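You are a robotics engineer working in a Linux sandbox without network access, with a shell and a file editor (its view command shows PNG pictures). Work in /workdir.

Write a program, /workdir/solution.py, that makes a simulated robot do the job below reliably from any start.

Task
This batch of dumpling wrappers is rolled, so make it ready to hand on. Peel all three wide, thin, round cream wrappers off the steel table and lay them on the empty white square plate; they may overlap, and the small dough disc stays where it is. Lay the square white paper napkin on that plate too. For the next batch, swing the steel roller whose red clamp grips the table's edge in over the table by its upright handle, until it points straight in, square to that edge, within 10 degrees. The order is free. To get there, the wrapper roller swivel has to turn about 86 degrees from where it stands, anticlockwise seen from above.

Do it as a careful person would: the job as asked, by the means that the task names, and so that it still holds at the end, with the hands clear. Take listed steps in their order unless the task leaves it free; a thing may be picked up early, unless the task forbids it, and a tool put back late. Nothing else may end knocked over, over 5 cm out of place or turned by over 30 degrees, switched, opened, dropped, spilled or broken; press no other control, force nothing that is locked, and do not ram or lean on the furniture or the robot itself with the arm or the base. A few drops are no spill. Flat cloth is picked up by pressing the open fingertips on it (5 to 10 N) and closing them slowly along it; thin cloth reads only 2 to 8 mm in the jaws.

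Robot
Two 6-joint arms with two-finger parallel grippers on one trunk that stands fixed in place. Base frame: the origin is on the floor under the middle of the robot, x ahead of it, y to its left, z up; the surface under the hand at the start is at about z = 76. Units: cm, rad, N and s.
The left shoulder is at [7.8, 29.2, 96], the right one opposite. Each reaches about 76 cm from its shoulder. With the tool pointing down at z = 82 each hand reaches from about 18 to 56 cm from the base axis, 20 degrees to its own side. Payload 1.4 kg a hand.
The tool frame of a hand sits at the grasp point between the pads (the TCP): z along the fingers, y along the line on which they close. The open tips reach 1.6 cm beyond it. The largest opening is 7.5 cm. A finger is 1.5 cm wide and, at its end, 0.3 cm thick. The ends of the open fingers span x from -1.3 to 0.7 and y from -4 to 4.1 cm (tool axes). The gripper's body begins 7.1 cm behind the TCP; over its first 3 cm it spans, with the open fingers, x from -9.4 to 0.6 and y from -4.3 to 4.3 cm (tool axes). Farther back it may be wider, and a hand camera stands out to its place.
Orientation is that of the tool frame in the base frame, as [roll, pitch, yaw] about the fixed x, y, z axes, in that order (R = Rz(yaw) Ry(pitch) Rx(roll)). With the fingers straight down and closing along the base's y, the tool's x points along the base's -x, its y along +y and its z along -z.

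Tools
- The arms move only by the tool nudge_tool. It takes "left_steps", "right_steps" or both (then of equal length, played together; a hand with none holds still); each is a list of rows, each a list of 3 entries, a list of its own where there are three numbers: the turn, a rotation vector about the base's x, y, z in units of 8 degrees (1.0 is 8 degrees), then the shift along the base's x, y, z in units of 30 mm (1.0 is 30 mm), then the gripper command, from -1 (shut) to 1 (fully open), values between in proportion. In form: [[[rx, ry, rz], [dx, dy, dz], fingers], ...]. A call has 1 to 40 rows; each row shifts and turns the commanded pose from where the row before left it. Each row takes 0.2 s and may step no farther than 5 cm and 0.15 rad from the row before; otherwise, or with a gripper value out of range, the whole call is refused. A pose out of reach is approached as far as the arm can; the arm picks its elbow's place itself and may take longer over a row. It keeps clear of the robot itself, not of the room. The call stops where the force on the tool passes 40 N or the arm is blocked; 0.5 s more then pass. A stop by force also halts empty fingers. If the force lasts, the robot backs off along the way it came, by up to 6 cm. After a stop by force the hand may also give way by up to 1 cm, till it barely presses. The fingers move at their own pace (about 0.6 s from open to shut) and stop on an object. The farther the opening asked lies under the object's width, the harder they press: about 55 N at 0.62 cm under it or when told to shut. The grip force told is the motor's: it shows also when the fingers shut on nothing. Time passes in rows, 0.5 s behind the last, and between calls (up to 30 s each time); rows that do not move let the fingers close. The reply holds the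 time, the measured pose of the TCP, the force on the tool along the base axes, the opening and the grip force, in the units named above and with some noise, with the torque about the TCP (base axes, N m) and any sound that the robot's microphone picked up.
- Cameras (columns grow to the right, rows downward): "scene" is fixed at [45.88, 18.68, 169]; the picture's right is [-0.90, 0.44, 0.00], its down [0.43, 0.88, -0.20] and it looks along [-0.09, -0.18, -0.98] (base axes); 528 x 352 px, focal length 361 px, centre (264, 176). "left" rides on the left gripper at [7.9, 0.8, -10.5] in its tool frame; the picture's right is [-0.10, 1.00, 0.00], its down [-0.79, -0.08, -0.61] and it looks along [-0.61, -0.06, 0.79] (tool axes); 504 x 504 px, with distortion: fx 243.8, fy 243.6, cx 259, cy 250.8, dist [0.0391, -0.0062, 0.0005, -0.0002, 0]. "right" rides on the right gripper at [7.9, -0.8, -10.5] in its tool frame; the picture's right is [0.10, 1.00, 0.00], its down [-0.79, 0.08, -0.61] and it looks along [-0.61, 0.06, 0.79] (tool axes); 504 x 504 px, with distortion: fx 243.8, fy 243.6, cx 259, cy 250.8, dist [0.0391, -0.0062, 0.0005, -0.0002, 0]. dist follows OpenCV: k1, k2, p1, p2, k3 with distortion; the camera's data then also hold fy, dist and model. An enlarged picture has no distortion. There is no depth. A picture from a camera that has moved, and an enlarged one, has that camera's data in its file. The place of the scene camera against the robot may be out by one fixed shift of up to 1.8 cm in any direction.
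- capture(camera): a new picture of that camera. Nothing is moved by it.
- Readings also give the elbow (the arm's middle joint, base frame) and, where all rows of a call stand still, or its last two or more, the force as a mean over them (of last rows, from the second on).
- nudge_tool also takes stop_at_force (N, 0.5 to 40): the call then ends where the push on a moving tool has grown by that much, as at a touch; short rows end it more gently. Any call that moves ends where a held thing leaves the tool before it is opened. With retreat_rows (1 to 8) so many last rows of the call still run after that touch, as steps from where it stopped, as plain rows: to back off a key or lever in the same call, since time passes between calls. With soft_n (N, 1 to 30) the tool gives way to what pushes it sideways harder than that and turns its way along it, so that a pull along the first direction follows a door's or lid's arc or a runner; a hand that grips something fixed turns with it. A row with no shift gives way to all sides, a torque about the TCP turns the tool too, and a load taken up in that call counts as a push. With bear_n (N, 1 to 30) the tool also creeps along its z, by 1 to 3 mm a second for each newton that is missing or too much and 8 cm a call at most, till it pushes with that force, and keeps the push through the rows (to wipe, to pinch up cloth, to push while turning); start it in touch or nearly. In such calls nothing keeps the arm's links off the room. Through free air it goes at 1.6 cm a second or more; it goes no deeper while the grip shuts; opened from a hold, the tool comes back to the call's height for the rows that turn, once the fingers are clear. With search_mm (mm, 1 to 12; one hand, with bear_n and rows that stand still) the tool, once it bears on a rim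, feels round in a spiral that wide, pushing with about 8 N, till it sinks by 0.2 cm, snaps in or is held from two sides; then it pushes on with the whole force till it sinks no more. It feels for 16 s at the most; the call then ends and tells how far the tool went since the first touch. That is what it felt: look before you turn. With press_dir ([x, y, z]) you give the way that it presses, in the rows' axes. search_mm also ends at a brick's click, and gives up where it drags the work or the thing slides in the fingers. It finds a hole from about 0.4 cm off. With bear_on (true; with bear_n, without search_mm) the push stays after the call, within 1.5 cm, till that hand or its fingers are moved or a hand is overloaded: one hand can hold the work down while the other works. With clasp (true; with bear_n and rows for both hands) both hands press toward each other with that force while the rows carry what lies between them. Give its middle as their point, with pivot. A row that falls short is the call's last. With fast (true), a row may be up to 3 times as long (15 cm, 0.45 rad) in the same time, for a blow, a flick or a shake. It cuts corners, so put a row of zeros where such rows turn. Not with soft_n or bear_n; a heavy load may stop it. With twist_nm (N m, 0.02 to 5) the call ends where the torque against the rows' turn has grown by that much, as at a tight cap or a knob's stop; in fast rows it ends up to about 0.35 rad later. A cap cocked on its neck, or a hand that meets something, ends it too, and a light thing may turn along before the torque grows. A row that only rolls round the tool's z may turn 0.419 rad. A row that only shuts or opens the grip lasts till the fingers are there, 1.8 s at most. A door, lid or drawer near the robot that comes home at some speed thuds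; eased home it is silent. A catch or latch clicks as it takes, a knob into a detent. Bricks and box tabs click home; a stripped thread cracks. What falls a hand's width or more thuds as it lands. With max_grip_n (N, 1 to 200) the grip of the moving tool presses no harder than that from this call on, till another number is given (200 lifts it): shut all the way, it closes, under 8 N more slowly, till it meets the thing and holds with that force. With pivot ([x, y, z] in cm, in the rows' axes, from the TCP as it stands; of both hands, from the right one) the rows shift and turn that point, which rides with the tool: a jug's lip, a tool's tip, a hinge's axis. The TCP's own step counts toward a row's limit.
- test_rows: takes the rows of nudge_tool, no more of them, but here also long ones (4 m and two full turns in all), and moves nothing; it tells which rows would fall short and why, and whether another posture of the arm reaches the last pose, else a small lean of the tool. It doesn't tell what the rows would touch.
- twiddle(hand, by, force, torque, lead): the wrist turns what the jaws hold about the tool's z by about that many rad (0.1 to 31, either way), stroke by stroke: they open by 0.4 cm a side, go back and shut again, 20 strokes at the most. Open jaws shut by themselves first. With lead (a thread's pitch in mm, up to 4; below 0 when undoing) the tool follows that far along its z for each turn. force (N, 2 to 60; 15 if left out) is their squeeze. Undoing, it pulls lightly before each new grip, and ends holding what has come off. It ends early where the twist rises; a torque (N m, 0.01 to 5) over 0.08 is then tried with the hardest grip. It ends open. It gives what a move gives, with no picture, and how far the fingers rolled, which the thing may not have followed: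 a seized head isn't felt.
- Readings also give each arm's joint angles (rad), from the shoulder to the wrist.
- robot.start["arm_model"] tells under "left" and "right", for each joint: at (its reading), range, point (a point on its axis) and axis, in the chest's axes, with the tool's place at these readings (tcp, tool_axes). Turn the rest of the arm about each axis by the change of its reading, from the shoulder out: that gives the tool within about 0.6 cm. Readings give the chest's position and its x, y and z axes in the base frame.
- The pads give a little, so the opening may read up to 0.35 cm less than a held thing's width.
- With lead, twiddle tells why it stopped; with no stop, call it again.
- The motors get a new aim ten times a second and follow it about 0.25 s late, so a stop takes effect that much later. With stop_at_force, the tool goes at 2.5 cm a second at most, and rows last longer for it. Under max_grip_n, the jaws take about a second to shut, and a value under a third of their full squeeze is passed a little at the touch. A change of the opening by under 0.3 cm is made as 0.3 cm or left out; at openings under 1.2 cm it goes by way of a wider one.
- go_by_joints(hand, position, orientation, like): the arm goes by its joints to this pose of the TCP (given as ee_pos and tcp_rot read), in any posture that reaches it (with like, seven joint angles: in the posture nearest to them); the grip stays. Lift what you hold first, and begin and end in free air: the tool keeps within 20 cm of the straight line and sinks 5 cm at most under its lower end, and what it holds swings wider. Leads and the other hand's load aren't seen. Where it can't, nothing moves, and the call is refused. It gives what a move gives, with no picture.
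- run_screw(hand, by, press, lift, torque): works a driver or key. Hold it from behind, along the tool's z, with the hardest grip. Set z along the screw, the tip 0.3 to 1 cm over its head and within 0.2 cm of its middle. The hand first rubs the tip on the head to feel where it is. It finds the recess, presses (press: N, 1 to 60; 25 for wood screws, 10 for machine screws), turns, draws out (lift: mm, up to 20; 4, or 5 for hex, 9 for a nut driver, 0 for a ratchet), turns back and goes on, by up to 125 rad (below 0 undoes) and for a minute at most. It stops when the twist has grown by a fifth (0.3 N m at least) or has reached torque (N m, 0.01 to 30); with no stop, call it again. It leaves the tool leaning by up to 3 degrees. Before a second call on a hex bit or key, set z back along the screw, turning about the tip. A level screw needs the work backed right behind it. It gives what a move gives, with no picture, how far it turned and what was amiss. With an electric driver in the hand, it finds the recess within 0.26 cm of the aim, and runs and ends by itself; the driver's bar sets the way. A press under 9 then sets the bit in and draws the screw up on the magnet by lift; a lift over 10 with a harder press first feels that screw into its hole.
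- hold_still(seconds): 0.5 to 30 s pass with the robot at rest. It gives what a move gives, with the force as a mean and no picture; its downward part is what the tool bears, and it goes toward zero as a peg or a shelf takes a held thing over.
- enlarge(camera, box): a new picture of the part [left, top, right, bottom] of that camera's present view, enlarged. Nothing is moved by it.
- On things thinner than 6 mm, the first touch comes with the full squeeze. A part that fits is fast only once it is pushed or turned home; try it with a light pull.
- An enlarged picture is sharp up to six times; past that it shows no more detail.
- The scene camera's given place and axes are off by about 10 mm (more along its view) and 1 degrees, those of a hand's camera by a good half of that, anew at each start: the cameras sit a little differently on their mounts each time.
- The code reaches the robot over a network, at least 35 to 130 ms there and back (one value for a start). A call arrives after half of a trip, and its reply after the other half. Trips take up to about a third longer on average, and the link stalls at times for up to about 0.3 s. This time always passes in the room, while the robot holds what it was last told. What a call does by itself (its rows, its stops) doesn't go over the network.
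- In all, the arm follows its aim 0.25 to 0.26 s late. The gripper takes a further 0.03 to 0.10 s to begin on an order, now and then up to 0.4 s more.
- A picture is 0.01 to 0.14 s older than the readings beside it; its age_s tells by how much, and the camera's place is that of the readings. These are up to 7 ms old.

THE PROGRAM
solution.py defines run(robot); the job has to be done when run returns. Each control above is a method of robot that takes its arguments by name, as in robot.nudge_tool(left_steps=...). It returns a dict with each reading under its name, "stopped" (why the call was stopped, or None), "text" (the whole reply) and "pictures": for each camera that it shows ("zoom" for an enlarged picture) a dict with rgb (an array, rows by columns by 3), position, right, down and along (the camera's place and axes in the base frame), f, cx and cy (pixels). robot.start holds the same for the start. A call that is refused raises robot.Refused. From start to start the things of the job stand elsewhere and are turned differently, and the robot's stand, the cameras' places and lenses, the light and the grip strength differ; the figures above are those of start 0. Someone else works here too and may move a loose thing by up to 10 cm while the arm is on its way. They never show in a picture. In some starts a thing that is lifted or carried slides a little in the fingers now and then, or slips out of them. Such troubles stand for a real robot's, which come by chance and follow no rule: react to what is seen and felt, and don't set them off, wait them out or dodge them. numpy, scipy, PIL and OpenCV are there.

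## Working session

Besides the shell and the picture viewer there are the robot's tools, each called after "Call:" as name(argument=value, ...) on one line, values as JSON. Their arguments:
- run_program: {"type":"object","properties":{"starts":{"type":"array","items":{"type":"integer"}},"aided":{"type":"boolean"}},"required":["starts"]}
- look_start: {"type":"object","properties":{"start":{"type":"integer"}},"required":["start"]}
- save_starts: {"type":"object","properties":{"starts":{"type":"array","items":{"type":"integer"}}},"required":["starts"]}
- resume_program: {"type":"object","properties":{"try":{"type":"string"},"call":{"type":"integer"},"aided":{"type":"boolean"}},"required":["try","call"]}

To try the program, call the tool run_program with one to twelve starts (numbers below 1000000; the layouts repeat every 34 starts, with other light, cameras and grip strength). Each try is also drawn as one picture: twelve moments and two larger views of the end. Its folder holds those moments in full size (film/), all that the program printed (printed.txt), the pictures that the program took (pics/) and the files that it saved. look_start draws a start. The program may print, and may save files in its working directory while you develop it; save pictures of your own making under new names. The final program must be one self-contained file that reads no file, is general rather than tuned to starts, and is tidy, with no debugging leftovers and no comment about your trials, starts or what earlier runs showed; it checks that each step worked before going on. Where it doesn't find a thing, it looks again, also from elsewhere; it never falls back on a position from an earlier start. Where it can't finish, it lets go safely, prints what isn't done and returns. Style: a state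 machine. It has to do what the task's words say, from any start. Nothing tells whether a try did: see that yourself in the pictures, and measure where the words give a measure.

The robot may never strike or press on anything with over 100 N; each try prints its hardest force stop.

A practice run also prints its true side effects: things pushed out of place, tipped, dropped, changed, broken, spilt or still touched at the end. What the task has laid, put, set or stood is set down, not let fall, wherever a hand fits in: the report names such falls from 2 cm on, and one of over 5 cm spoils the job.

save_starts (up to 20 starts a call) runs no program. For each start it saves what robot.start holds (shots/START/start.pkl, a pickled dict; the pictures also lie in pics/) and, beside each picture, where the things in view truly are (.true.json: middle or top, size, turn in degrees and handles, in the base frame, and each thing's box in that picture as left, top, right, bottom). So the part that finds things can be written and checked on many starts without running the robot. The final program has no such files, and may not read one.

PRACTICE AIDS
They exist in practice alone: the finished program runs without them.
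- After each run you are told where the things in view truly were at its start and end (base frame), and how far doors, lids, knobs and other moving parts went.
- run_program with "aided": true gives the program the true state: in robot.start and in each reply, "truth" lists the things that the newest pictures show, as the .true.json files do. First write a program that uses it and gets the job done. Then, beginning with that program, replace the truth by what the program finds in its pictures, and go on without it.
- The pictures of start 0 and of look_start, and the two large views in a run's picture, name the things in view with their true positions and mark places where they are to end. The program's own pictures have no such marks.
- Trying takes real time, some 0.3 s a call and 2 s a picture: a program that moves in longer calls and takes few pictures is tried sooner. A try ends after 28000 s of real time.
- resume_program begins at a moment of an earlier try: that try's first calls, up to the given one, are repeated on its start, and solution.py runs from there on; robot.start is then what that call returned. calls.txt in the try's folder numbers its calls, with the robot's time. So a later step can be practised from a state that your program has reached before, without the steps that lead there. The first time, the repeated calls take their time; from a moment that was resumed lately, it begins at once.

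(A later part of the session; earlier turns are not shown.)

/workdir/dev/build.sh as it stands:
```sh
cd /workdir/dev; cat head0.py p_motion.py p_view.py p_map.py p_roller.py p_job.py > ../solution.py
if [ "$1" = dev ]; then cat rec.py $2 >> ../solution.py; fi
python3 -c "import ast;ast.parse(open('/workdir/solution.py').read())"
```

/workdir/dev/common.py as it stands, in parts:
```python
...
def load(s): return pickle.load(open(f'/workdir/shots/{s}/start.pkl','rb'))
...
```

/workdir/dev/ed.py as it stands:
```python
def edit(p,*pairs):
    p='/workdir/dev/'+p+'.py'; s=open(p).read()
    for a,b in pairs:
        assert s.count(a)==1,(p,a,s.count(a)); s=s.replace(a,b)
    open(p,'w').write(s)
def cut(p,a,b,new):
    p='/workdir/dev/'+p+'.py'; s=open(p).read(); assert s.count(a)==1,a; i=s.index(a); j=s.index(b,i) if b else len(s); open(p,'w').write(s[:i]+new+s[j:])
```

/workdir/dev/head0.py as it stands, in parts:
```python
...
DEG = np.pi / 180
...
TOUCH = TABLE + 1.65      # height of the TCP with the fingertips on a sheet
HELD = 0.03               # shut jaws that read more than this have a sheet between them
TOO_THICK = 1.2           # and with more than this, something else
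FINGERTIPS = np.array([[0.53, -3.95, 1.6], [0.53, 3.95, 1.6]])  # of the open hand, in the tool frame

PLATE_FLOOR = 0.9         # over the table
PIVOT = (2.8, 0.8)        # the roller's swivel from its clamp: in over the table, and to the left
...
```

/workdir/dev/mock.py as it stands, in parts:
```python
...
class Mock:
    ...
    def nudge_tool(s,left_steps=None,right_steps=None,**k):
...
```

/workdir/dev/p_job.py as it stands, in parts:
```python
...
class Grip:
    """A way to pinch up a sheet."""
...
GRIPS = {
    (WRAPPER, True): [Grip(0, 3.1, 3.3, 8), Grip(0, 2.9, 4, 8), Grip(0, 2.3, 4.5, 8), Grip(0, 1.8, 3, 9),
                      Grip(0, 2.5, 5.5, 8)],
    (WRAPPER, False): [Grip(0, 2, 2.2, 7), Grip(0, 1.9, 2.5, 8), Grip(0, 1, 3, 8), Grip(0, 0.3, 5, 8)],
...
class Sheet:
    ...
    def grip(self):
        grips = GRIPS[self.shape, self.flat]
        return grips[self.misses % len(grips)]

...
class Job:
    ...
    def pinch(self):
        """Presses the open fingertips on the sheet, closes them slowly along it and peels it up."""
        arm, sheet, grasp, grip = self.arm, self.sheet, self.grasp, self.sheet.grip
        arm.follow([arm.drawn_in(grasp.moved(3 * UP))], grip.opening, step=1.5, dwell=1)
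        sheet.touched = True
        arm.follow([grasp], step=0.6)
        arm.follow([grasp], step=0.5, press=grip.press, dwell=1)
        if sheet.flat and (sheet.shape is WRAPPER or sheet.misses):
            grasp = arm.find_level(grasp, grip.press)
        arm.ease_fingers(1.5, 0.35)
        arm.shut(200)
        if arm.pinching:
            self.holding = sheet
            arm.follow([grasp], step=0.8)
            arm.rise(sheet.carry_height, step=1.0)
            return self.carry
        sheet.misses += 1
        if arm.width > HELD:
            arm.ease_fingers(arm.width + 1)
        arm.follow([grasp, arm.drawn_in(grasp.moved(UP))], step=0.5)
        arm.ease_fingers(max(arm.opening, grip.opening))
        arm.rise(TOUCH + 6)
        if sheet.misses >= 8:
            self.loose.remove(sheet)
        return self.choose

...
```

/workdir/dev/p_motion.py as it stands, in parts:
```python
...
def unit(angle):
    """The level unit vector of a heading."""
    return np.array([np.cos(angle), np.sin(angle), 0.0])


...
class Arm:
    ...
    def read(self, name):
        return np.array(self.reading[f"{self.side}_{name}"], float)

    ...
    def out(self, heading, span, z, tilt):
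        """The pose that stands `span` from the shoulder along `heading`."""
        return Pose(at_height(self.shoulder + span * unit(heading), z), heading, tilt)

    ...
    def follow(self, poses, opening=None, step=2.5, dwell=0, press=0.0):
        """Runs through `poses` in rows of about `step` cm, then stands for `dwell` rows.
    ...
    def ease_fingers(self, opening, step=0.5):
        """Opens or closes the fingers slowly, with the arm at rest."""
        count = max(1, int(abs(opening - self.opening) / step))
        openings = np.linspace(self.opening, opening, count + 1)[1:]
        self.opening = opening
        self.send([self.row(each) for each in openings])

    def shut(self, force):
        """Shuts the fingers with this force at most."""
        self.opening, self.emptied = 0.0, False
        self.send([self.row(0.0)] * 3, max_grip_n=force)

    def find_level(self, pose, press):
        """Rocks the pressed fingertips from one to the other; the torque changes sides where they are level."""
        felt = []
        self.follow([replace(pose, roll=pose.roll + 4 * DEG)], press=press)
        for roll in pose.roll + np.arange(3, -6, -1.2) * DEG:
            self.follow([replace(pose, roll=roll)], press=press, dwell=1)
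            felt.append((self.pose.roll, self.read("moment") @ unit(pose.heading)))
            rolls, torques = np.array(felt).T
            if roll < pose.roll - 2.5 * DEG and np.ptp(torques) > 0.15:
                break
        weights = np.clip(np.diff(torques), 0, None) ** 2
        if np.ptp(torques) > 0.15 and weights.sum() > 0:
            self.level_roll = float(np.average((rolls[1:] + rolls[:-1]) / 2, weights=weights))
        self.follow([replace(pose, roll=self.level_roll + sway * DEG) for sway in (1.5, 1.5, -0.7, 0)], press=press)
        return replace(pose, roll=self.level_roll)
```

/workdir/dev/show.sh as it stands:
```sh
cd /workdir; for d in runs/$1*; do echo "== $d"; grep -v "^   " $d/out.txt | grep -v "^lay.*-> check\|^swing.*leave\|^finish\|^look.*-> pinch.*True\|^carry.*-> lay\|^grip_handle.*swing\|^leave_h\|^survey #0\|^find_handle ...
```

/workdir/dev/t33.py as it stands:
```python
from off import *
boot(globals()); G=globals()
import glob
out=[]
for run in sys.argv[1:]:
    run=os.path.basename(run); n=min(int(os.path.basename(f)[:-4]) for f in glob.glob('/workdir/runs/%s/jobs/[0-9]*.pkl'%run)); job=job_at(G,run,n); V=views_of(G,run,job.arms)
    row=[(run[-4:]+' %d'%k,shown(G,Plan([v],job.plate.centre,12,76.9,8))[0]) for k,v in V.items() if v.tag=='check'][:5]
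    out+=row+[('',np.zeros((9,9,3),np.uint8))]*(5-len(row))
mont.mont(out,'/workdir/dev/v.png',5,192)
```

Call:
run_program(starts=[6811,6824,3406,6827], aided=true)

```text
start 6811: the program ran to its end; ended at 210 s after 120 calls; force stops 0; side effects: none; picture: runs/042_start6811/film.png
truly, at the start (base frame, cm): finished dumpling wrapper middle [59.0, 31.0, 76.1], its own corners [[56.2, 33.9, 76.1], [56.2, 28.3, 76.1], [61.9, 28.0, 76.1], [61.8, 33.7, 76.1]], 100% lying open; plate of wrappers middle [43.7, 14.3, 77.0], turned 84.0 degrees; finished dumpling wrapper middle [47.0, 31.0, 76.1], its own corners [[44.1, 33.9, 76.1], [44.2, 28.2, 76.1], [50.0, 28.0, 76.1], [49.9, 33.9, 76.1]], 100% lying open; finished dumpling wrapper middle [65.0, 19.0, 76.1], its own corners [[62.2, 22.0, 76.1], [61.9, 16.1, 76.1], [68.1, 16.5, 76.1], [68.0, 21.8, 76.1]], 100% lying open; paper napkin middle [65.0, 2.0, 76.1], its own corners [[58.9, 5.5, 76.0], [60.9, -3.7, 76.0], [70.5, -1.9, 76.0], [68.7, 7.4, 76.1]], 100% lying open; wrapper roller swivel middle [37.6, -12.1, 78.1], turned to 0.0 degrees (shut 0.0, open 360.0); wrapper roller middle [39.0, -25.6, 78.0], turned to 0.0 degrees (shut 0.0, open 360.0); wrapper roller handle middle [40.8, -38.0, 81.7], turned to -0.0 degrees (shut 0.0, open 30.0); dough disc middle [45.0, -4.0, 76.5]; dough piece middle [70.2, -17.9, 77.2]; dough piece middle [71.5, -15.3, 77.3]; dough piece middle [75.8, -16.7, 77.1]; dough piece middle [74.9, -11.8, 77.2]; dough piece middle [77.9, -18.8, 77.1]
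truly, at the end (base frame, cm): finished dumpling wrapper middle [40.3, 15.4, 77.1], its own corners [[37.7, 12.4, 77.2], [37.5, 17.9, 77.3], [43.1, 18.4, 77.1], [43.2, 12.7, 77.0]], 100% lying open; plate of wrappers middle [43.7, 14.3, 77.0], turned 84.0 degrees; finished dumpling wrapper middle [44.6, 15.6, 77.3], its own corners [[43.9, 19.6, 77.9], [40.9, 14.9, 77.1], [45.7, 11.6, 77.1], [48.3, 16.6, 76.9]], 100% lying open; finished dumpling wrapper middle [42.7, 12.9, 76.9], its own corners [[43.2, 16.9, 77.2], [38.6, 13.3, 76.9], [43.1, 9.0, 76.9], [46.9, 12.7, 77.0]], 100% lying open; paper napkin middle [65.0, 2.0, 76.1], its own corners [[58.9, 5.5, 76.0], [60.9, -3.7, 76.0], [70.5, -1.9, 76.0], [68.7, 7.4, 76.1]], 100% lying open; wrapper roller swivel middle [37.6, -12.1, 78.1], turned to 0.0 degrees (shut 0.0, open 360.0); wrapper roller handle middle [40.8, -38.0, 81.7], turned to -0.0 degrees (shut 0.0, open 30.0); wrapper roller middle [39.0, -25.6, 78.0], turned to 0.0 degrees (shut 0.0, open 360.0)
truly, parts that move: wrapper roller swivel turns from 0 (shut) to 360 (open) degrees: 0 at the start, 0 to 0 on the way, 0 at the end; wrapper roller turns from 0 (shut) to 360 (open) degrees: 0 at the start, 0 to 0 on the way, 0 at the end; wrapper roller handle turns from 0 (shut) to 30 (open) degrees: -0 at the start, -0 to -0 on the way, -0 at the end
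Not done: 1 napkin(s) not seen on the plate; the roller not seen to point straight in.
Not done: 1 napkin(s) not seen on the plate; the roller not seen to point straight in.

start 6824: the program ran to its end; ended at 262 s after 147 calls; force stops 0; side effects: none; picture: runs/042_start6824/film.png
truly, at the start (base frame, cm): finished dumpling wrapper middle [19.8, 70.7, 76.1], its own corners [[15.7, 70.8, 76.1], [19.7, 66.9, 76.1], [23.9, 70.7, 76.1], [19.8, 74.7, 76.1]], 100% lying open; plate of wrappers middle [23.1, 47.6, 77.0], turned 20.0 degrees; finished dumpling wrapper middle [11.3, 62.2, 76.1], its own corners [[7.1, 62.2, 76.1], [11.3, 58.3, 76.1], [15.5, 62.2, 76.1], [11.3, 66.3, 76.1]], 100% lying open; finished dumpling wrapper middle [32.5, 66.5, 76.1], its own corners [[28.4, 66.6, 76.1], [32.4, 62.3, 76.1], [36.5, 66.9, 76.1], [32.6, 70.6, 76.1]], 100% lying open; paper napkin middle [44.5, 54.5, 76.1], its own corners [[37.7, 52.6, 76.0], [45.7, 47.5, 76.0], [51.2, 55.6, 76.0], [43.3, 60.9, 76.1]], 100% lying open; wrapper roller swivel middle [35.2, 25.1, 78.1], turned to 0.0 degrees (shut 0.0, open 360.0); dough disc middle [34.6, 36.0, 76.5]; wrapper roller middle [45.7, 16.6, 78.0], turned to 0.0 degrees (shut 0.0, open 360.0); dough piece middle [44.5, 65.6, 77.2]; wrapper roller handle middle [55.8, 9.1, 81.7], turned to -0.0 degrees (shut 0.0, open 30.0); dough piece middle [51.6, 63.0, 77.2]; dough piece middle [54.9, 61.5, 77.2]; dough piece middle [61.4, 46.9, 77.3]; dough piece middle [62.3, 44.1, 77.2]; dough piece middle [61.2, 51.7, 77.2]; dough piece middle [48.5, 69.1, 77.2]
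truly, at the end (base frame, cm): finished dumpling wrapper middle [23.0, 46.0, 77.1], its own corners [[20.2, 48.7, 77.1], [20.4, 43.2, 77.0], [26.0, 43.2, 77.1], [25.7, 48.9, 77.1]], 100% lying open; plate of wrappers middle [23.1, 47.6, 77.0], turned 20.0 degrees; finished dumpling wrapper middle [23.2, 47.1, 77.4], its own corners [[20.3, 49.7, 77.4], [20.6, 44.2, 77.1], [25.5, 44.8, 77.1], [26.0, 50.0, 77.3]], 100% lying open; finished dumpling wrapper middle [24.2, 46.4, 76.9], its own corners [[20.9, 47.3, 76.9], [22.5, 42.6, 76.9], [28.0, 45.6, 76.9], [25.7, 50.3, 77.1]], 100% lying open; paper napkin middle [44.5, 54.5, 76.1], its own corners [[37.7, 52.6, 76.0], [45.7, 47.5, 76.0], [51.2, 55.6, 76.0], [43.3, 60.9, 76.1]], 100% lying open; wrapper roller swivel middle [35.2, 25.1, 78.1], turned to 0.0 degrees (shut 0.0, open 360.0); dough disc middle [34.6, 36.0, 76.5]; dough piece middle [44.5, 65.6, 77.2]; dough piece middle [51.6, 63.0, 77.2]; dough piece middle [48.5, 69.1, 77.2]; dough piece middle [54.9, 61.5, 77.2]; dough piece middle [39.7, 76.3, 77.1]; dough piece middle [52.4, 66.5, 77.2]; dough piece middle [48.1, 72.4, 77.3]; wrapper roller middle [45.7, 16.6, 78.0], turned to 0.0 degrees (shut 0.0, open 360.0); dough piece middle [38.5, 79.2, 77.2]
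truly, parts that move: wrapper roller swivel turns from 0 (shut) to 360 (open) degrees: 0 at the start, 0 to 0 on the way, 0 at the end; wrapper roller turns from 0 (shut) to 360 (open) degrees: 0 at the start, 0 to 0 on the way, 0 at the end; wrapper roller handle turns from 0 (shut) to 30 (open) degrees: -0 at the start, -0 to -0 on the way, -0 at the end
Stopped in pinch: stopped in row 5 (left hand): the held thing left the tool; the commanded pose is now the measured one
Not done: 1 napkin(s) not seen on the plate; the roller not seen to point straight in.
Not done: 1 napkin(s) not seen on the plate; the roller not seen to point straight in.

start 3406: the program ran to its end; ended at 206 s after 118 calls; force stops 0; side effects: none; picture: runs/042_start3406/film.png
truly, at the start (base frame, cm): finished dumpling wrapper middle [59.0, 36.0, 76.1], its own corners [[56.2, 38.9, 76.1], [56.2, 33.3, 76.1], [61.9, 33.0, 76.1], [61.8, 38.7, 76.1]], 100% lying open; plate of wrappers middle [46.4, 18.3, 77.0], turned -169.0 degrees; finished dumpling wrapper middle [47.0, 36.0, 76.1], its own corners [[44.1, 38.9, 76.1], [44.2, 33.2, 76.1], [50.0, 33.0, 76.1], [49.9, 38.9, 76.1]], 100% lying open; finished dumpling wrapper middle [65.0, 24.0, 76.1], its own corners [[62.2, 27.0, 76.1], [61.9, 21.1, 76.1], [68.1, 21.5, 76.1], [68.0, 26.8, 76.1]], 100% lying open; paper napkin middle [65.0, 7.0, 76.1], its own corners [[58.9, 10.5, 76.0], [60.9, 1.3, 76.0], [70.5, 3.1, 76.0], [68.7, 12.4, 76.1]], 100% lying open; wrapper roller swivel middle [37.6, -7.1, 78.1], turned to 0.0 degrees (shut 0.0, open 360.0); dough disc middle [45.0, 1.0, 76.5]; wrapper roller middle [39.0, -20.6, 78.0], turned to 0.0 degrees (shut 0.0, open 360.0); wrapper roller handle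 middle [40.8, -33.0, 81.7], turned to -0.0 degrees (shut 0.0, open 30.0); dough piece middle [72.9, 14.9, 77.2]; dough piece middle [76.1, 8.1, 77.2]; dough piece middle [78.2, 14.6, 77.2]
truly, at the end (base frame, cm): finished dumpling wrapper middle [46.7, 18.6, 77.2], its own corners [[46.3, 22.0, 76.9], [42.9, 18.1, 77.0], [47.4, 14.6, 77.0], [50.5, 19.4, 77.1]], 100% lying open; plate of wrappers middle [46.4, 18.3, 77.0], turned -169.0 degrees; finished dumpling wrapper middle [47.6, 18.8, 77.4], its own corners [[45.9, 22.3, 77.9], [44.1, 17.0, 77.2], [49.5, 15.1, 77.0], [50.8, 20.7, 76.9]], 100% lying open; finished dumpling wrapper middle [45.4, 16.6, 76.9], its own corners [[44.3, 20.6, 77.2], [41.5, 15.5, 77.0], [47.2, 13.2, 76.9], [49.3, 18.0, 77.1]], 100% lying open; paper napkin middle [65.0, 7.0, 76.1], its own corners [[58.9, 10.5, 76.0], [60.9, 1.3, 76.0], [70.5, 3.1, 76.0], [68.7, 12.4, 76.1]], 100% lying open; wrapper roller swivel middle [37.6, -7.1, 78.1], turned to 0.0 degrees (shut 0.0, open 360.0); wrapper roller handle middle [40.8, -33.0, 81.7], turned to -0.0 degrees (shut 0.0, open 30.0); wrapper roller middle [39.0, -20.6, 78.0], turned to 0.0 degrees (shut 0.0, open 360.0)
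truly, parts that move: wrapper roller swivel turns from 0 (shut) to 360 (open) degrees: 0 at the start, 0 to 0 on the way, 0 at the end; wrapper roller turns from 0 (shut) to 360 (open) degrees: 0 at the start, 0 to 0 on the way, 0 at the end; wrapper roller handle turns from 0 (shut) to 30 (open) degrees: -0 at the start, -0 to -0 on the way, -0 at the end
Not done: 1 napkin(s) not seen on the plate; the roller not seen to point straight in.
Not done: 1 napkin(s) not seen on the plate; the roller not seen to point straight in.

start 6827: the program ran to its end; ended at 220 s after 122 calls; force stops 0; side effects: none; picture: runs/042_start6827/film.png
truly, at the start (base frame, cm): finished dumpling wrapper middle [23.3, 60.1, 76.1], its own corners [[19.3, 60.2, 76.1], [23.3, 56.2, 76.1], [27.5, 60.0, 76.1], [23.4, 64.1, 76.1]], 100% lying open; plate of wrappers middle [26.6, 33.4, 77.0], turned 139.0 degrees; finished dumpling wrapper middle [14.8, 51.6, 76.1], its own corners [[10.7, 51.6, 76.1], [14.8, 47.7, 76.1], [19.1, 51.6, 76.1], [14.8, 55.7, 76.1]], 100% lying open; finished dumpling wrapper middle [36.1, 55.9, 76.1], its own corners [[32.0, 56.0, 76.1], [35.9, 51.7, 76.1], [40.0, 56.3, 76.1], [36.2, 60.0, 76.1]], 100% lying open; paper napkin middle [48.1, 43.9, 76.1], its own corners [[41.3, 42.0, 76.0], [49.2, 36.9, 76.0], [54.7, 45.0, 76.0], [46.9, 50.3, 76.1]], 100% lying open; wrapper roller swivel middle [38.7, 14.5, 78.1], turned to 0.0 degrees (shut 0.0, open 360.0); dough disc middle [38.2, 25.4, 76.5]; wrapper roller middle [49.2, 6.0, 78.0], turned to 0.0 degrees (shut 0.0, open 360.0); dough piece middle [48.0, 55.0, 77.2]; wrapper roller handle middle [59.3, -1.5, 81.7], turned to -0.0 degrees (shut 0.0, open 30.0); dough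 piece middle [43.3, 65.7, 77.1]; dough piece middle [42.1, 68.6, 77.2]; dough piece middle [58.5, 50.9, 77.2]; dough piece middle [51.7, 61.8, 77.3]; dough piece middle [45.9, 67.2, 77.2]; dough piece middle [54.4, 62.9, 77.1]
truly, at the end (base frame, cm): finished dumpling wrapper middle [25.8, 34.6, 77.2], its own corners [[24.2, 36.3, 76.9], [22.5, 33.0, 77.0], [27.9, 31.3, 77.0], [29.1, 36.9, 77.4]], 94% lying open; plate of wrappers middle [26.6, 33.4, 77.0], turned 139.0 degrees; finished dumpling wrapper middle [26.4, 35.5, 77.5], its own corners [[24.1, 38.0, 77.8], [23.6, 33.0, 77.1], [29.4, 32.9, 77.2], [28.7, 38.3, 77.0]], 94% lying open; finished dumpling wrapper middle [26.7, 32.8, 76.9], its own corners [[23.5, 35.3, 77.2], [24.3, 29.5, 76.9], [30.3, 31.2, 76.9], [28.8, 36.1, 76.9]], 100% lying open; paper napkin middle [48.1, 43.9, 76.1], its own corners [[41.3, 42.0, 76.0], [49.2, 36.9, 76.0], [54.7, 45.0, 76.0], [46.9, 50.3, 76.1]], 100% lying open; wrapper roller swivel middle [38.7, 14.5, 78.1], turned to 0.0 degrees (shut 0.0, open 360.0); dough piece middle [48.0, 55.0, 77.2]; dough disc middle [38.2, 25.4, 76.5]; dough piece middle [43.3, 65.7, 77.1]; dough piece middle [42.1, 68.6, 77.2]; dough piece middle [45.9, 67.2, 77.2]; dough piece middle [51.7, 61.8, 77.3]; dough piece middle [58.5, 50.9, 77.2]; dough piece middle [53.2, 65.8, 77.3]; dough piece middle [62.5, 52.2, 77.1]; dough piece middle [63.7, 48.6, 77.2]
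truly, parts that move: wrapper roller swivel turns from 0 (shut) to 360 (open) degrees: 0 at the start, 0 to 0 on the way, 0 at the end; wrapper roller turns from 0 (shut) to 360 (open) degrees: 0 at the start, 0 to 0 on the way, 0 at the end; wrapper roller handle turns from 0 (shut) to 30 (open) degrees: -0 at the start, -0 to -0 on the way, -0 at the end
Not done: 1 napkin(s) not seen on the plate; the roller not seen to point straight in.
Not done: 1 napkin(s) not seen on the plate; the roller not seen to point straight in.
```

```bash
cd /workdir/dev; sh show.sh 042; python3 t33.py ../runs/042*
```

```text
== runs/042_start3406
pinch #39 t92 l >carry w 0.25 level -1.76
check #60 t110 l >choose load [47, 0] laid [1] at [45.9 15.3] open [100]
pinch #66 t140 l >carry w 0.35 level -1.92
check #87 t157 l >choose load [65, 0] laid [2] at [46.9 17.2] open [100, 100]
pinch #93 t184 l >carry w 0.16 level -1.94
check #114 t200 l >choose load [73, 0] laid [3] at [47.5 19. ] open [100, 100, 100]
== runs/042_start6811
pinch #39 t96 l >carry w 0.24 level -2.12
check #61 t117 l >choose load [46, 0] laid [1] at [42.5 10.5] open [100]
pinch #67 t145 l >carry w 0.05 level -1.88
carry #82 t150 l >recover w 0.00 plate [42.88 14.36] e0.91 s0.85
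recover #83 t152 l >check 
check #84 t162 l >choose load [71, 0] laid [2] astray 1 at [39.1 12.8] open [100, 100]
pinch #96 t188 l >carry w 0.24 level -2.23
check #117 t205 l >choose load [93, 0] laid [3] at [44.3 14. ] open [100, 100, 100]
== runs/042_start6824
pinch #41 t100 l >carry w 0.31 level 0.30
check #62 t118 l >choose load [45, 0] laid [1] at [25.8 46.3] open [100]
pinch #70 BLOCKED stopped in row 5 (left hand): the held thing left the tool; the commanded pose is now the measured one [16.61 72.47 80.23] w 0.0
recover #85 t158 l >check 
check #87 t165 l >choose load [45, 0] laid [1] astray 1 at [20.6 70.6] open [100]
pinch #95 t196 l >carry w 0.2 level -0.58
check #116 t214 l >choose load [57, 0] laid [2] at [24.4 47.6] open [100, 100]
pinch #122 t244 l >carry w 0.34 level -0.59
check #143 t260 l >choose load [65, 0] laid [3] at [23.1 49.3] open [100, 100, 100]
== runs/042_start6827
pinch #41 t101 l >carry w 0.42 level -0.68
check #62 t120 l >choose load [48, 4] laid [1] at [27.8 30.5] open [100]
pinch #70 t150 l >carry w 0.24 level -0.59
check #91 t168 l >choose load [61, 0] laid [2] at [27.7 32.4] open [97, 100]
pinch #97 t200 l >carry w 0.39 level -0.65
check #118 t217 l >choose load [69, 0] laid [3] at [27.4 34.6] open [94, 94, 100]
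```

View /workdir/dev/v.png

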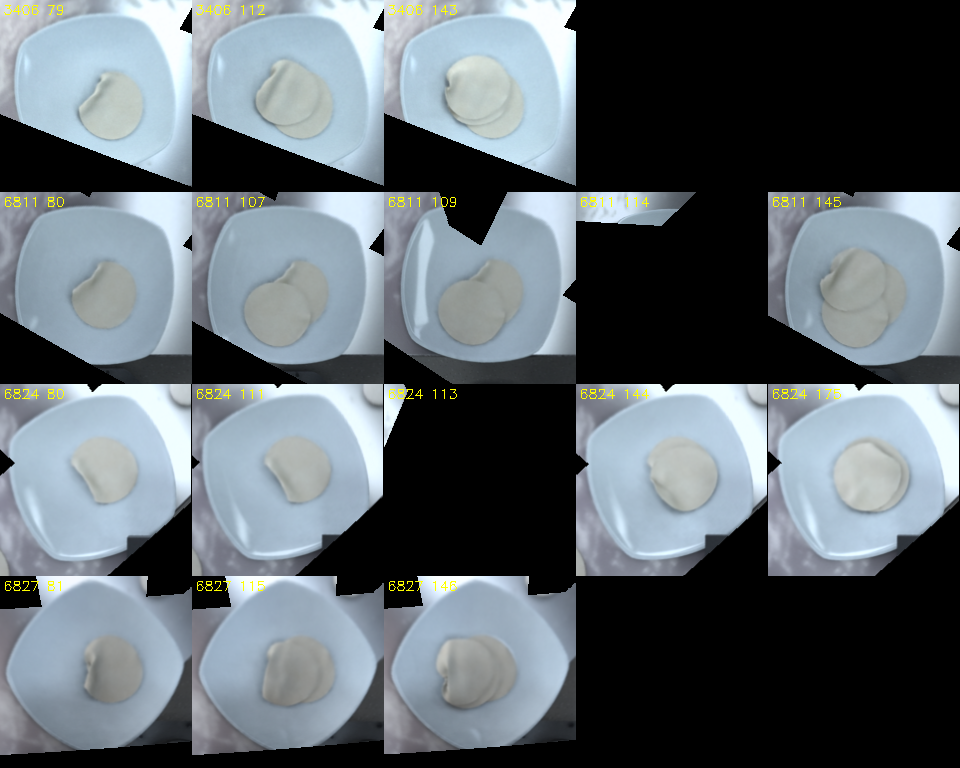

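```bash
cd /workdir/dev; cat > /tmp/q2.py <<'EOF'
import pickle,sys,glob
for run in sorted(glob.glob('/workdir/runs/%s*'%sys.argv[1])):
    f=open(run+'/log.pkl','rb'); L=[]
    while True:
        try: L.append(pickle.load(f))
        except EOFError: break
    for i,e in enumerate(L):
        if e['tag']=='pinch' and e['args'].get('max_grip_n'):
            s=e['side']; print(run[-4:],i+1,[x['r'].get(s+'_grip_width') for x in L[i-1:i+5] if x['call']=='nudge_tool'],'Fz',L[i-2]['r'][s+'_force'][2],'grip',e['r'][s+'_grasp_force'])
EOF
python3 /tmp/q2.py 042; python3 - <<'EOF'
import glob,re,collections
for r in ('030','032','033','034','036'):
    w=[]
    for f in glob.glob('/workdir/runs/%s*/out.txt'%r): w+=re.findall(r'pinch .*carry w ([\d.]+)',open(f).read())
    print(r,sorted(map(float,w)))
EOF
```

```text
3406 52 [1.45, 0.25, 0.25, 0.25, 0.25] Fz 8.2 grip 53.9
3406 79 [1.45, 0.35, 0.35, 0.35, 0.35] Fz 8.4 grip 12.6
3406 106 [1.38, 0.16, 0.16, 0.16, 0.14] Fz 9.1 grip 54.0
6811 53 [1.43, 0.27, 0.24, 0.24, 0.24] Fz 8.4 grip 57.6
6811 80 [1.46, 0.08, 0.05, 0.05, 0.0, 2.97] Fz 7.7 grip 56.8
6811 109 [1.49, 0.24, 0.24, 0.24, 0.22] Fz 8.6 grip 57.1
6824 54 [1.36, 0.32, 0.31, 0.31, 0.31] Fz 9.6 grip 7.9
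6824 83 [1.34, 0.49, 0.17, 0.0, 2.98, 2.98] Fz 11.7 grip 10.9
6824 108 [1.41, 0.2, 0.2, 0.2, 0.2] Fz 11.2 grip 11.8
6824 135 [1.39, 0.35, 0.34, 0.34, 0.06] Fz 12.2 grip 21.1
6827 54 [1.34, 0.44, 0.44, 0.42, 0.41] Fz 9.8 grip 8.7
6827 83 [1.28, 0.26, 0.26, 0.24, 0.24] Fz 10.5 grip 52.5
6827 110 [1.34, 0.41, 0.41, 0.39, 0.17] Fz 12.7 grip 6.8
030 [0.14, 0.15, 0.16, 0.16, 0.16, 0.16, 0.18, 0.2, 0.2, 0.21, 0.23, 0.24, 0.24, 0.25, 0.25, 0.27]
032 [0.14, 0.14, 0.14, 0.16, 0.16, 0.16, 0.16, 0.16, 0.17, 0.18, 0.18, 0.18, 0.18, 0.19, 0.19, 0.19, 0.2, 0.2, 0.2, 0.21, 0.23, 0.23, 0.25, 0.3]
033 [0.11, 0.14, 0.14, 0.14, 0.17, 0.17, 0.18, 0.19, 0.19, 0.21, 0.23, 0.26]
034 [0.14, 0.14, 0.15, 0.15, 0.15, 0.17, 0.18, 0.19, 0.2, 0.26, 0.27, 0.36]
036 [0.14, 0.19, 0.22, 0.25, 0.27]
```

```bash
cd /workdir/dev; sed -i "s/\[x\['r'\].get(s+'_grip_width') for x in L\[i-1:i+5\] if x\['call'\]=='nudge_tool'\],'Fz'.*/' '.join('%s:%.0f'%(x['r'].get(s+'_grip_width'),x['r'].get(s+'_grasp_force')) for x in L[i-1:i+7] if x['call']=='nudge_tool'), round(e['r']['t']-L[i-1]['r']['t'],1))/" /tmp/q2.py; python3 /tmp/q2.py 042; python3 /tmp/q2.py 033
```

```text
3406 52 1.45:1 0.25:54 0.25:54 0.25:54 0.25:54 0.25:54 0.25:54 1.3
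3406 79 1.45:0 0.35:13 0.35:12 0.35:12 0.35:13 0.35:12 0.35:12 6.0
3406 106 1.38:0 0.16:54 0.16:54 0.16:54 0.14:54 0.14:54 0.14:53 1.3
6811 53 1.43:0 0.27:58 0.24:57 0.24:57 0.24:57 0.24:57 0.24:57 1.6
6811 80 1.46:1 0.08:57 0.05:57 0.05:57 0.0:54 2.97:0 7.51:0 1.6
6811 109 1.49:0 0.24:57 0.24:57 0.24:56 0.22:57 0.22:57 0.22:57 1.4
6824 54 1.36:1 0.32:8 0.31:8 0.31:7 0.31:7 0.31:7 0.31:7 6.0
6824 83 1.34:0 0.49:11 0.17:55 0.0:42 2.98:0 2.98:0 7.5:0 6.0
6824 108 1.41:3 0.2:12 0.2:12 0.2:12 0.2:12 0.2:12 0.2:12 6.0
6824 135 1.39:0 0.35:21 0.34:21 0.34:20 0.06:5 0.06:5 0.06:6 6.0
6827 54 1.34:1 0.44:9 0.44:8 0.42:8 0.41:7 0.41:6 0.41:6 6.0
6827 83 1.28:1 0.26:52 0.26:52 0.24:52 0.24:52 0.24:52 0.24:52 1.4
6827 110 1.34:1 0.41:7 0.41:7 0.39:5 0.17:52 0.17:52 0.17:52 6.0
3406 52 1.43:0 0.18:54 0.18:54 0.18:54 0.16:54 0.16:54 0.16:54 1.5
3406 79 1.45:1 0.0:41 0.0:41 2.21:0 2.21:0 7.5:0 7.5:0 1.6
3406 99 1.45:0 0.21:54 0.21:54 0.21:54 0.21:54 0.21:54 0.21:54 1.6
3406 130 1.38:0 0.0:42 0.0:42 2.21:0 2.21:0 7.45:0 7.45:0 1.4
3406 150 1.31:1 0.0:42 0.0:42 2.51:0 2.51:0 7.5:0 7.5:0 1.4
3406 170 1.36:1 0.23:54 0.23:54 0.23:54 0.23:54 0.23:54 0.23:54 1.4
3406 199 1.31:1 0.14:54 0.14:54 0.14:54 0.14:54 0.14:54 0.14:54 1.4
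3412 52 1.38:1 0.19:59 0.19:59 0.19:60 0.17:59 0.17:59 0.17:59 1.4
3412 79 1.39:1 0.19:59 0.19:60 0.19:59 0.19:59 0.19:59 0.19:59 1.6
3412 110 1.39:0 0.26:18 0.26:18 0.26:18 0.26:17 0.26:17 0.26:17 5.9
3412 133 1.48:0 0.14:58 0.14:59 0.14:59 0.14:58 0.14:58 0.14:58 1.4
3419 52 1.51:0 0.11:50 0.11:50 0.11:49 0.11:49 0.11:49 0.11:49 1.3
3419 79 1.4:0 0.17:55 0.17:55 0.17:55 0.17:55 0.17:55 0.17:55 1.5
3419 110 1.4:1 0.14:55 0.14:55 0.14:55 0.14:55 0.14:55 0.14:55 1.5
3419 133 1.37:0 0.0:42 0.0:42 2.02:0 2.02:0 7.5:0 7.5:0 1.5
3419 147 1.43:0 0.17:55 0.17:55 0.17:55 0.17:55 0.17:55 0.17:54 1.5
```

```bash
cd /workdir; cat > solution.py <<'EOF'
def run(robot):
    def go(name,widths,**k):
        r=robot.nudge_tool(left_steps=[[[0,0,0],[0,0,0],2*w/7.5-1] for w in widths],**k)
        print(name,r['t'],r['left_grip_width'],r['left_grasp_force'],r['stopped'])
    go('same',[0])
    go('max50',[0],max_grip_n=50)
    go('max200',[0],max_grip_n=200)
    go('0.35',[0.35]); go('shut',[0])
    go('1.3',[1.3]); go('shut',[0])
    go('1.3',[1.3]); go('shut',[0])
EOF
```

```text
(no output)
```

Call:
resume_program(try="042_start6824", call=54)

```text
start 6824: the program ran to its end; ended at 105 s after 9 calls; force stops 0; side effects: wrapper is still touched; picture: runs/043_start6824/film.png
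truly, at the start (base frame, cm): finished dumpling wrapper middle [19.8, 70.7, 76.1], its own corners [[15.7, 70.8, 76.1], [19.7, 66.9, 76.1], [23.9, 70.7, 76.1], [19.8, 74.7, 76.1]], 100% lying open; plate of wrappers middle [23.1, 47.6, 77.0], turned 20.0 degrees; finished dumpling wrapper middle [11.3, 62.2, 76.1], its own corners [[7.1, 62.2, 76.1], [11.3, 58.3, 76.1], [15.5, 62.2, 76.1], [11.3, 66.3, 76.1]], 100% lying open; finished dumpling wrapper middle [32.5, 66.5, 76.1], its own corners [[28.4, 66.6, 76.1], [32.4, 62.3, 76.1], [36.5, 66.9, 76.1], [32.6, 70.6, 76.1]], 100% lying open; paper napkin middle [44.5, 54.5, 76.1], its own corners [[37.7, 52.6, 76.0], [45.7, 47.5, 76.0], [51.2, 55.6, 76.0], [43.3, 60.9, 76.1]], 100% lying open; wrapper roller swivel middle [35.2, 25.1, 78.1], turned to 0.0 degrees (shut 0.0, open 360.0); dough disc middle [34.6, 36.0, 76.5]; wrapper roller middle [45.7, 16.6, 78.0], turned to 0.0 degrees (shut 0.0, open 360.0); dough piece middle [44.5, 65.6, 77.2]; wrapper roller handle middle [55.8, 9.1, 81.7], turned to -0.0 degrees (shut 0.0, open 30.0); dough piece middle [51.6, 63.0, 77.2]; dough piece middle [54.9, 61.5, 77.2]; dough piece middle [61.4, 46.9, 77.3]; dough piece middle [62.3, 44.1, 77.2]; dough piece middle [61.2, 51.7, 77.2]; dough piece middle [48.5, 69.1, 77.2]
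truly, at the end (base frame, cm): finished dumpling wrapper middle [19.8, 70.7, 76.1], its own corners [[15.7, 70.8, 76.1], [19.7, 66.9, 76.1], [23.9, 70.7, 76.1], [19.8, 74.7, 76.1]], 100% lying open; plate of wrappers middle [23.1, 47.6, 77.0], turned 20.0 degrees; finished dumpling wrapper middle [11.3, 62.2, 76.1], its own corners [[7.1, 62.2, 76.1], [11.3, 58.3, 76.1], [15.5, 62.2, 76.1], [11.3, 66.3, 76.1]], 100% lying open; finished dumpling wrapper middle [32.3, 67.3, 76.3], its own corners [[29.4, 66.5, 76.5], [32.5, 63.3, 76.1], [35.7, 68.6, 76.1], [32.2, 71.0, 77.1]], 85% lying open; paper napkin middle [44.5, 54.5, 76.1], its own corners [[37.7, 52.6, 76.0], [45.7, 47.5, 76.0], [51.2, 55.6, 76.0], [43.3, 60.9, 76.1]], 100% lying open; wrapper roller swivel middle [35.2, 25.1, 78.1], turned to 0.0 degrees (shut 0.0, open 360.0); dough piece middle [39.7, 76.3, 77.1]; dough piece middle [44.5, 65.6, 77.2]; dough piece middle [42.4, 77.8, 77.2]; dough piece middle [48.5, 69.1, 77.2]; dough piece middle [48.1, 72.4, 77.3]; dough piece middle [49.7, 76.4, 77.3]; dough piece middle [50.8, 73.5, 77.1]; dough piece middle [51.6, 63.0, 77.2]; dough piece middle [52.4, 66.5, 77.2]; dough piece middle [52.7, 71.2, 77.1]
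truly, parts that move: wrapper roller swivel turns from 0 (shut) to 360 (open) degrees: 0 at the start, 0 to 0 on the way, 0 at the end; wrapper roller turns from 0 (shut) to 360 (open) degrees: 0 at the start, 0 to 0 on the way, 0 at the end; wrapper roller handle turns from 0 (shut) to 30 (open) degrees: -0 at the start, -0 to -0 on the way, -0 at the end
same 97.1 0.32 7.5 None
max50 97.9 0.32 7.5 None
max200 98.7 0.32 8.0 None
0.35 100.0 0.36 2.0 None
shut 100.8 0.27 54.7 None
1.3 101.8 1.26 0.0 None
shut 102.8 0.27 55.3 None
1.3 103.8 1.26 0.0 None
shut 104.8 0.27 54.6 None
```

```bash
cd /workdir; sh dev/build.sh
```

```text
(no output)
```

```bash
cd /workdir/dev; cat > /tmp/e.py <<'EOF'
from ed import *
cut('p_motion','    def find_level(self',None,'''    def close_on_fold(self):
        """Closes the fingers slowly, then hard. A thick fold stops them early and needs a second squeeze."""
        self.ease_fingers(1.5, 0.35)
        self.shut(200)
        if self.pinching and self.read("grasp_force") < 30:
            self.ease_fingers(self.width + 0.1)
            self.shut(200)

    def find_level(self, pose, press, step):
        """Rocks the pressed fingertips from one to the other; the torque changes sides where both bear alike.

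        What is under the left one lies `step` cm lower. Gives the pose that leans a little on the higher side.
        """
        felt, slope = [], step / self.opening
        middle = pose.roll - slope
        self.follow([replace(pose, roll=middle + 4 * DEG)], press=press)
        for roll in middle + np.arange(3, -6, -1.2) * DEG:
            self.follow([replace(pose, roll=roll)], press=press, dwell=1)
            felt.append((self.pose.roll, self.read("moment") @ unit(pose.heading)))
            rolls, torques = np.array(felt).T
            if roll < middle - 2.5 * DEG and np.ptp(torques) > 0.15:
                break
        weights = np.clip(np.diff(torques), 0, None) ** 2
        if np.ptp(torques) > 0.15 and weights.sum() > 0:
            self.level_roll = float(np.average((rolls[1:] + rolls[:-1]) / 2, weights=weights)) + slope
        pose = replace(pose, roll=self.level_roll - slope / 2)
        self.follow([replace(pose, roll=pose.roll + sway * DEG) for sway in (1.5, 1.5, -0.7, 0)], press=press)
        return pose
''')
edit('head0',
('''TOO_THICK = 1.2           # and with more than this, something else
''','''WELL_HELD = 0.1           # with more than this, a fold of it,
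TOO_THICK = 1.2           # and with more than this, something else
'''),
('''have a sheet between them
''','''have a sheet between them,
'''),
('''PLATE_FLOOR = 0.9 ''','''WRAPPER_THICKNESS = 0.13
PLATE_FLOOR = 0.9 '''))
edit('p_job',
('''[Grip(0, 3.1, 3.3, 8), Grip(0, 2.9, 4, 8), Grip(0, 2.3, 4.5, 8), Grip(0, 1.8, 3, 9),
                      Grip(0, 2.5, 5.5, 8)],''','''[Grip(0, 2.8, 3.8, 8), Grip(0, 2.5, 4.4, 8), Grip(0, 2.8, 4.5, 8), Grip(0, 1.8, 3, 9),
                      Grip(0, 2.2, 5.5, 8)],'''),
('''            grasp = arm.find_level(grasp, grip.press)
        arm.ease_fingers(1.5, 0.35)
        arm.shut(200)
        if arm.pinching:
''','''            astride = abs(self.offset[1]) + grip.opening / 2 > sheet.shape.half
            grasp = arm.find_level(grasp, grip.press, astride * np.copysign(WRAPPER_THICKNESS, self.offset[1]))
        arm.close_on_fold()
        if arm.pinching and (arm.width > WELL_HELD or sheet.misses):
'''))
EOF
PYTHONPATH=. python3 /tmp/e.py; sh build.sh dev
```

```text
(no output)
```

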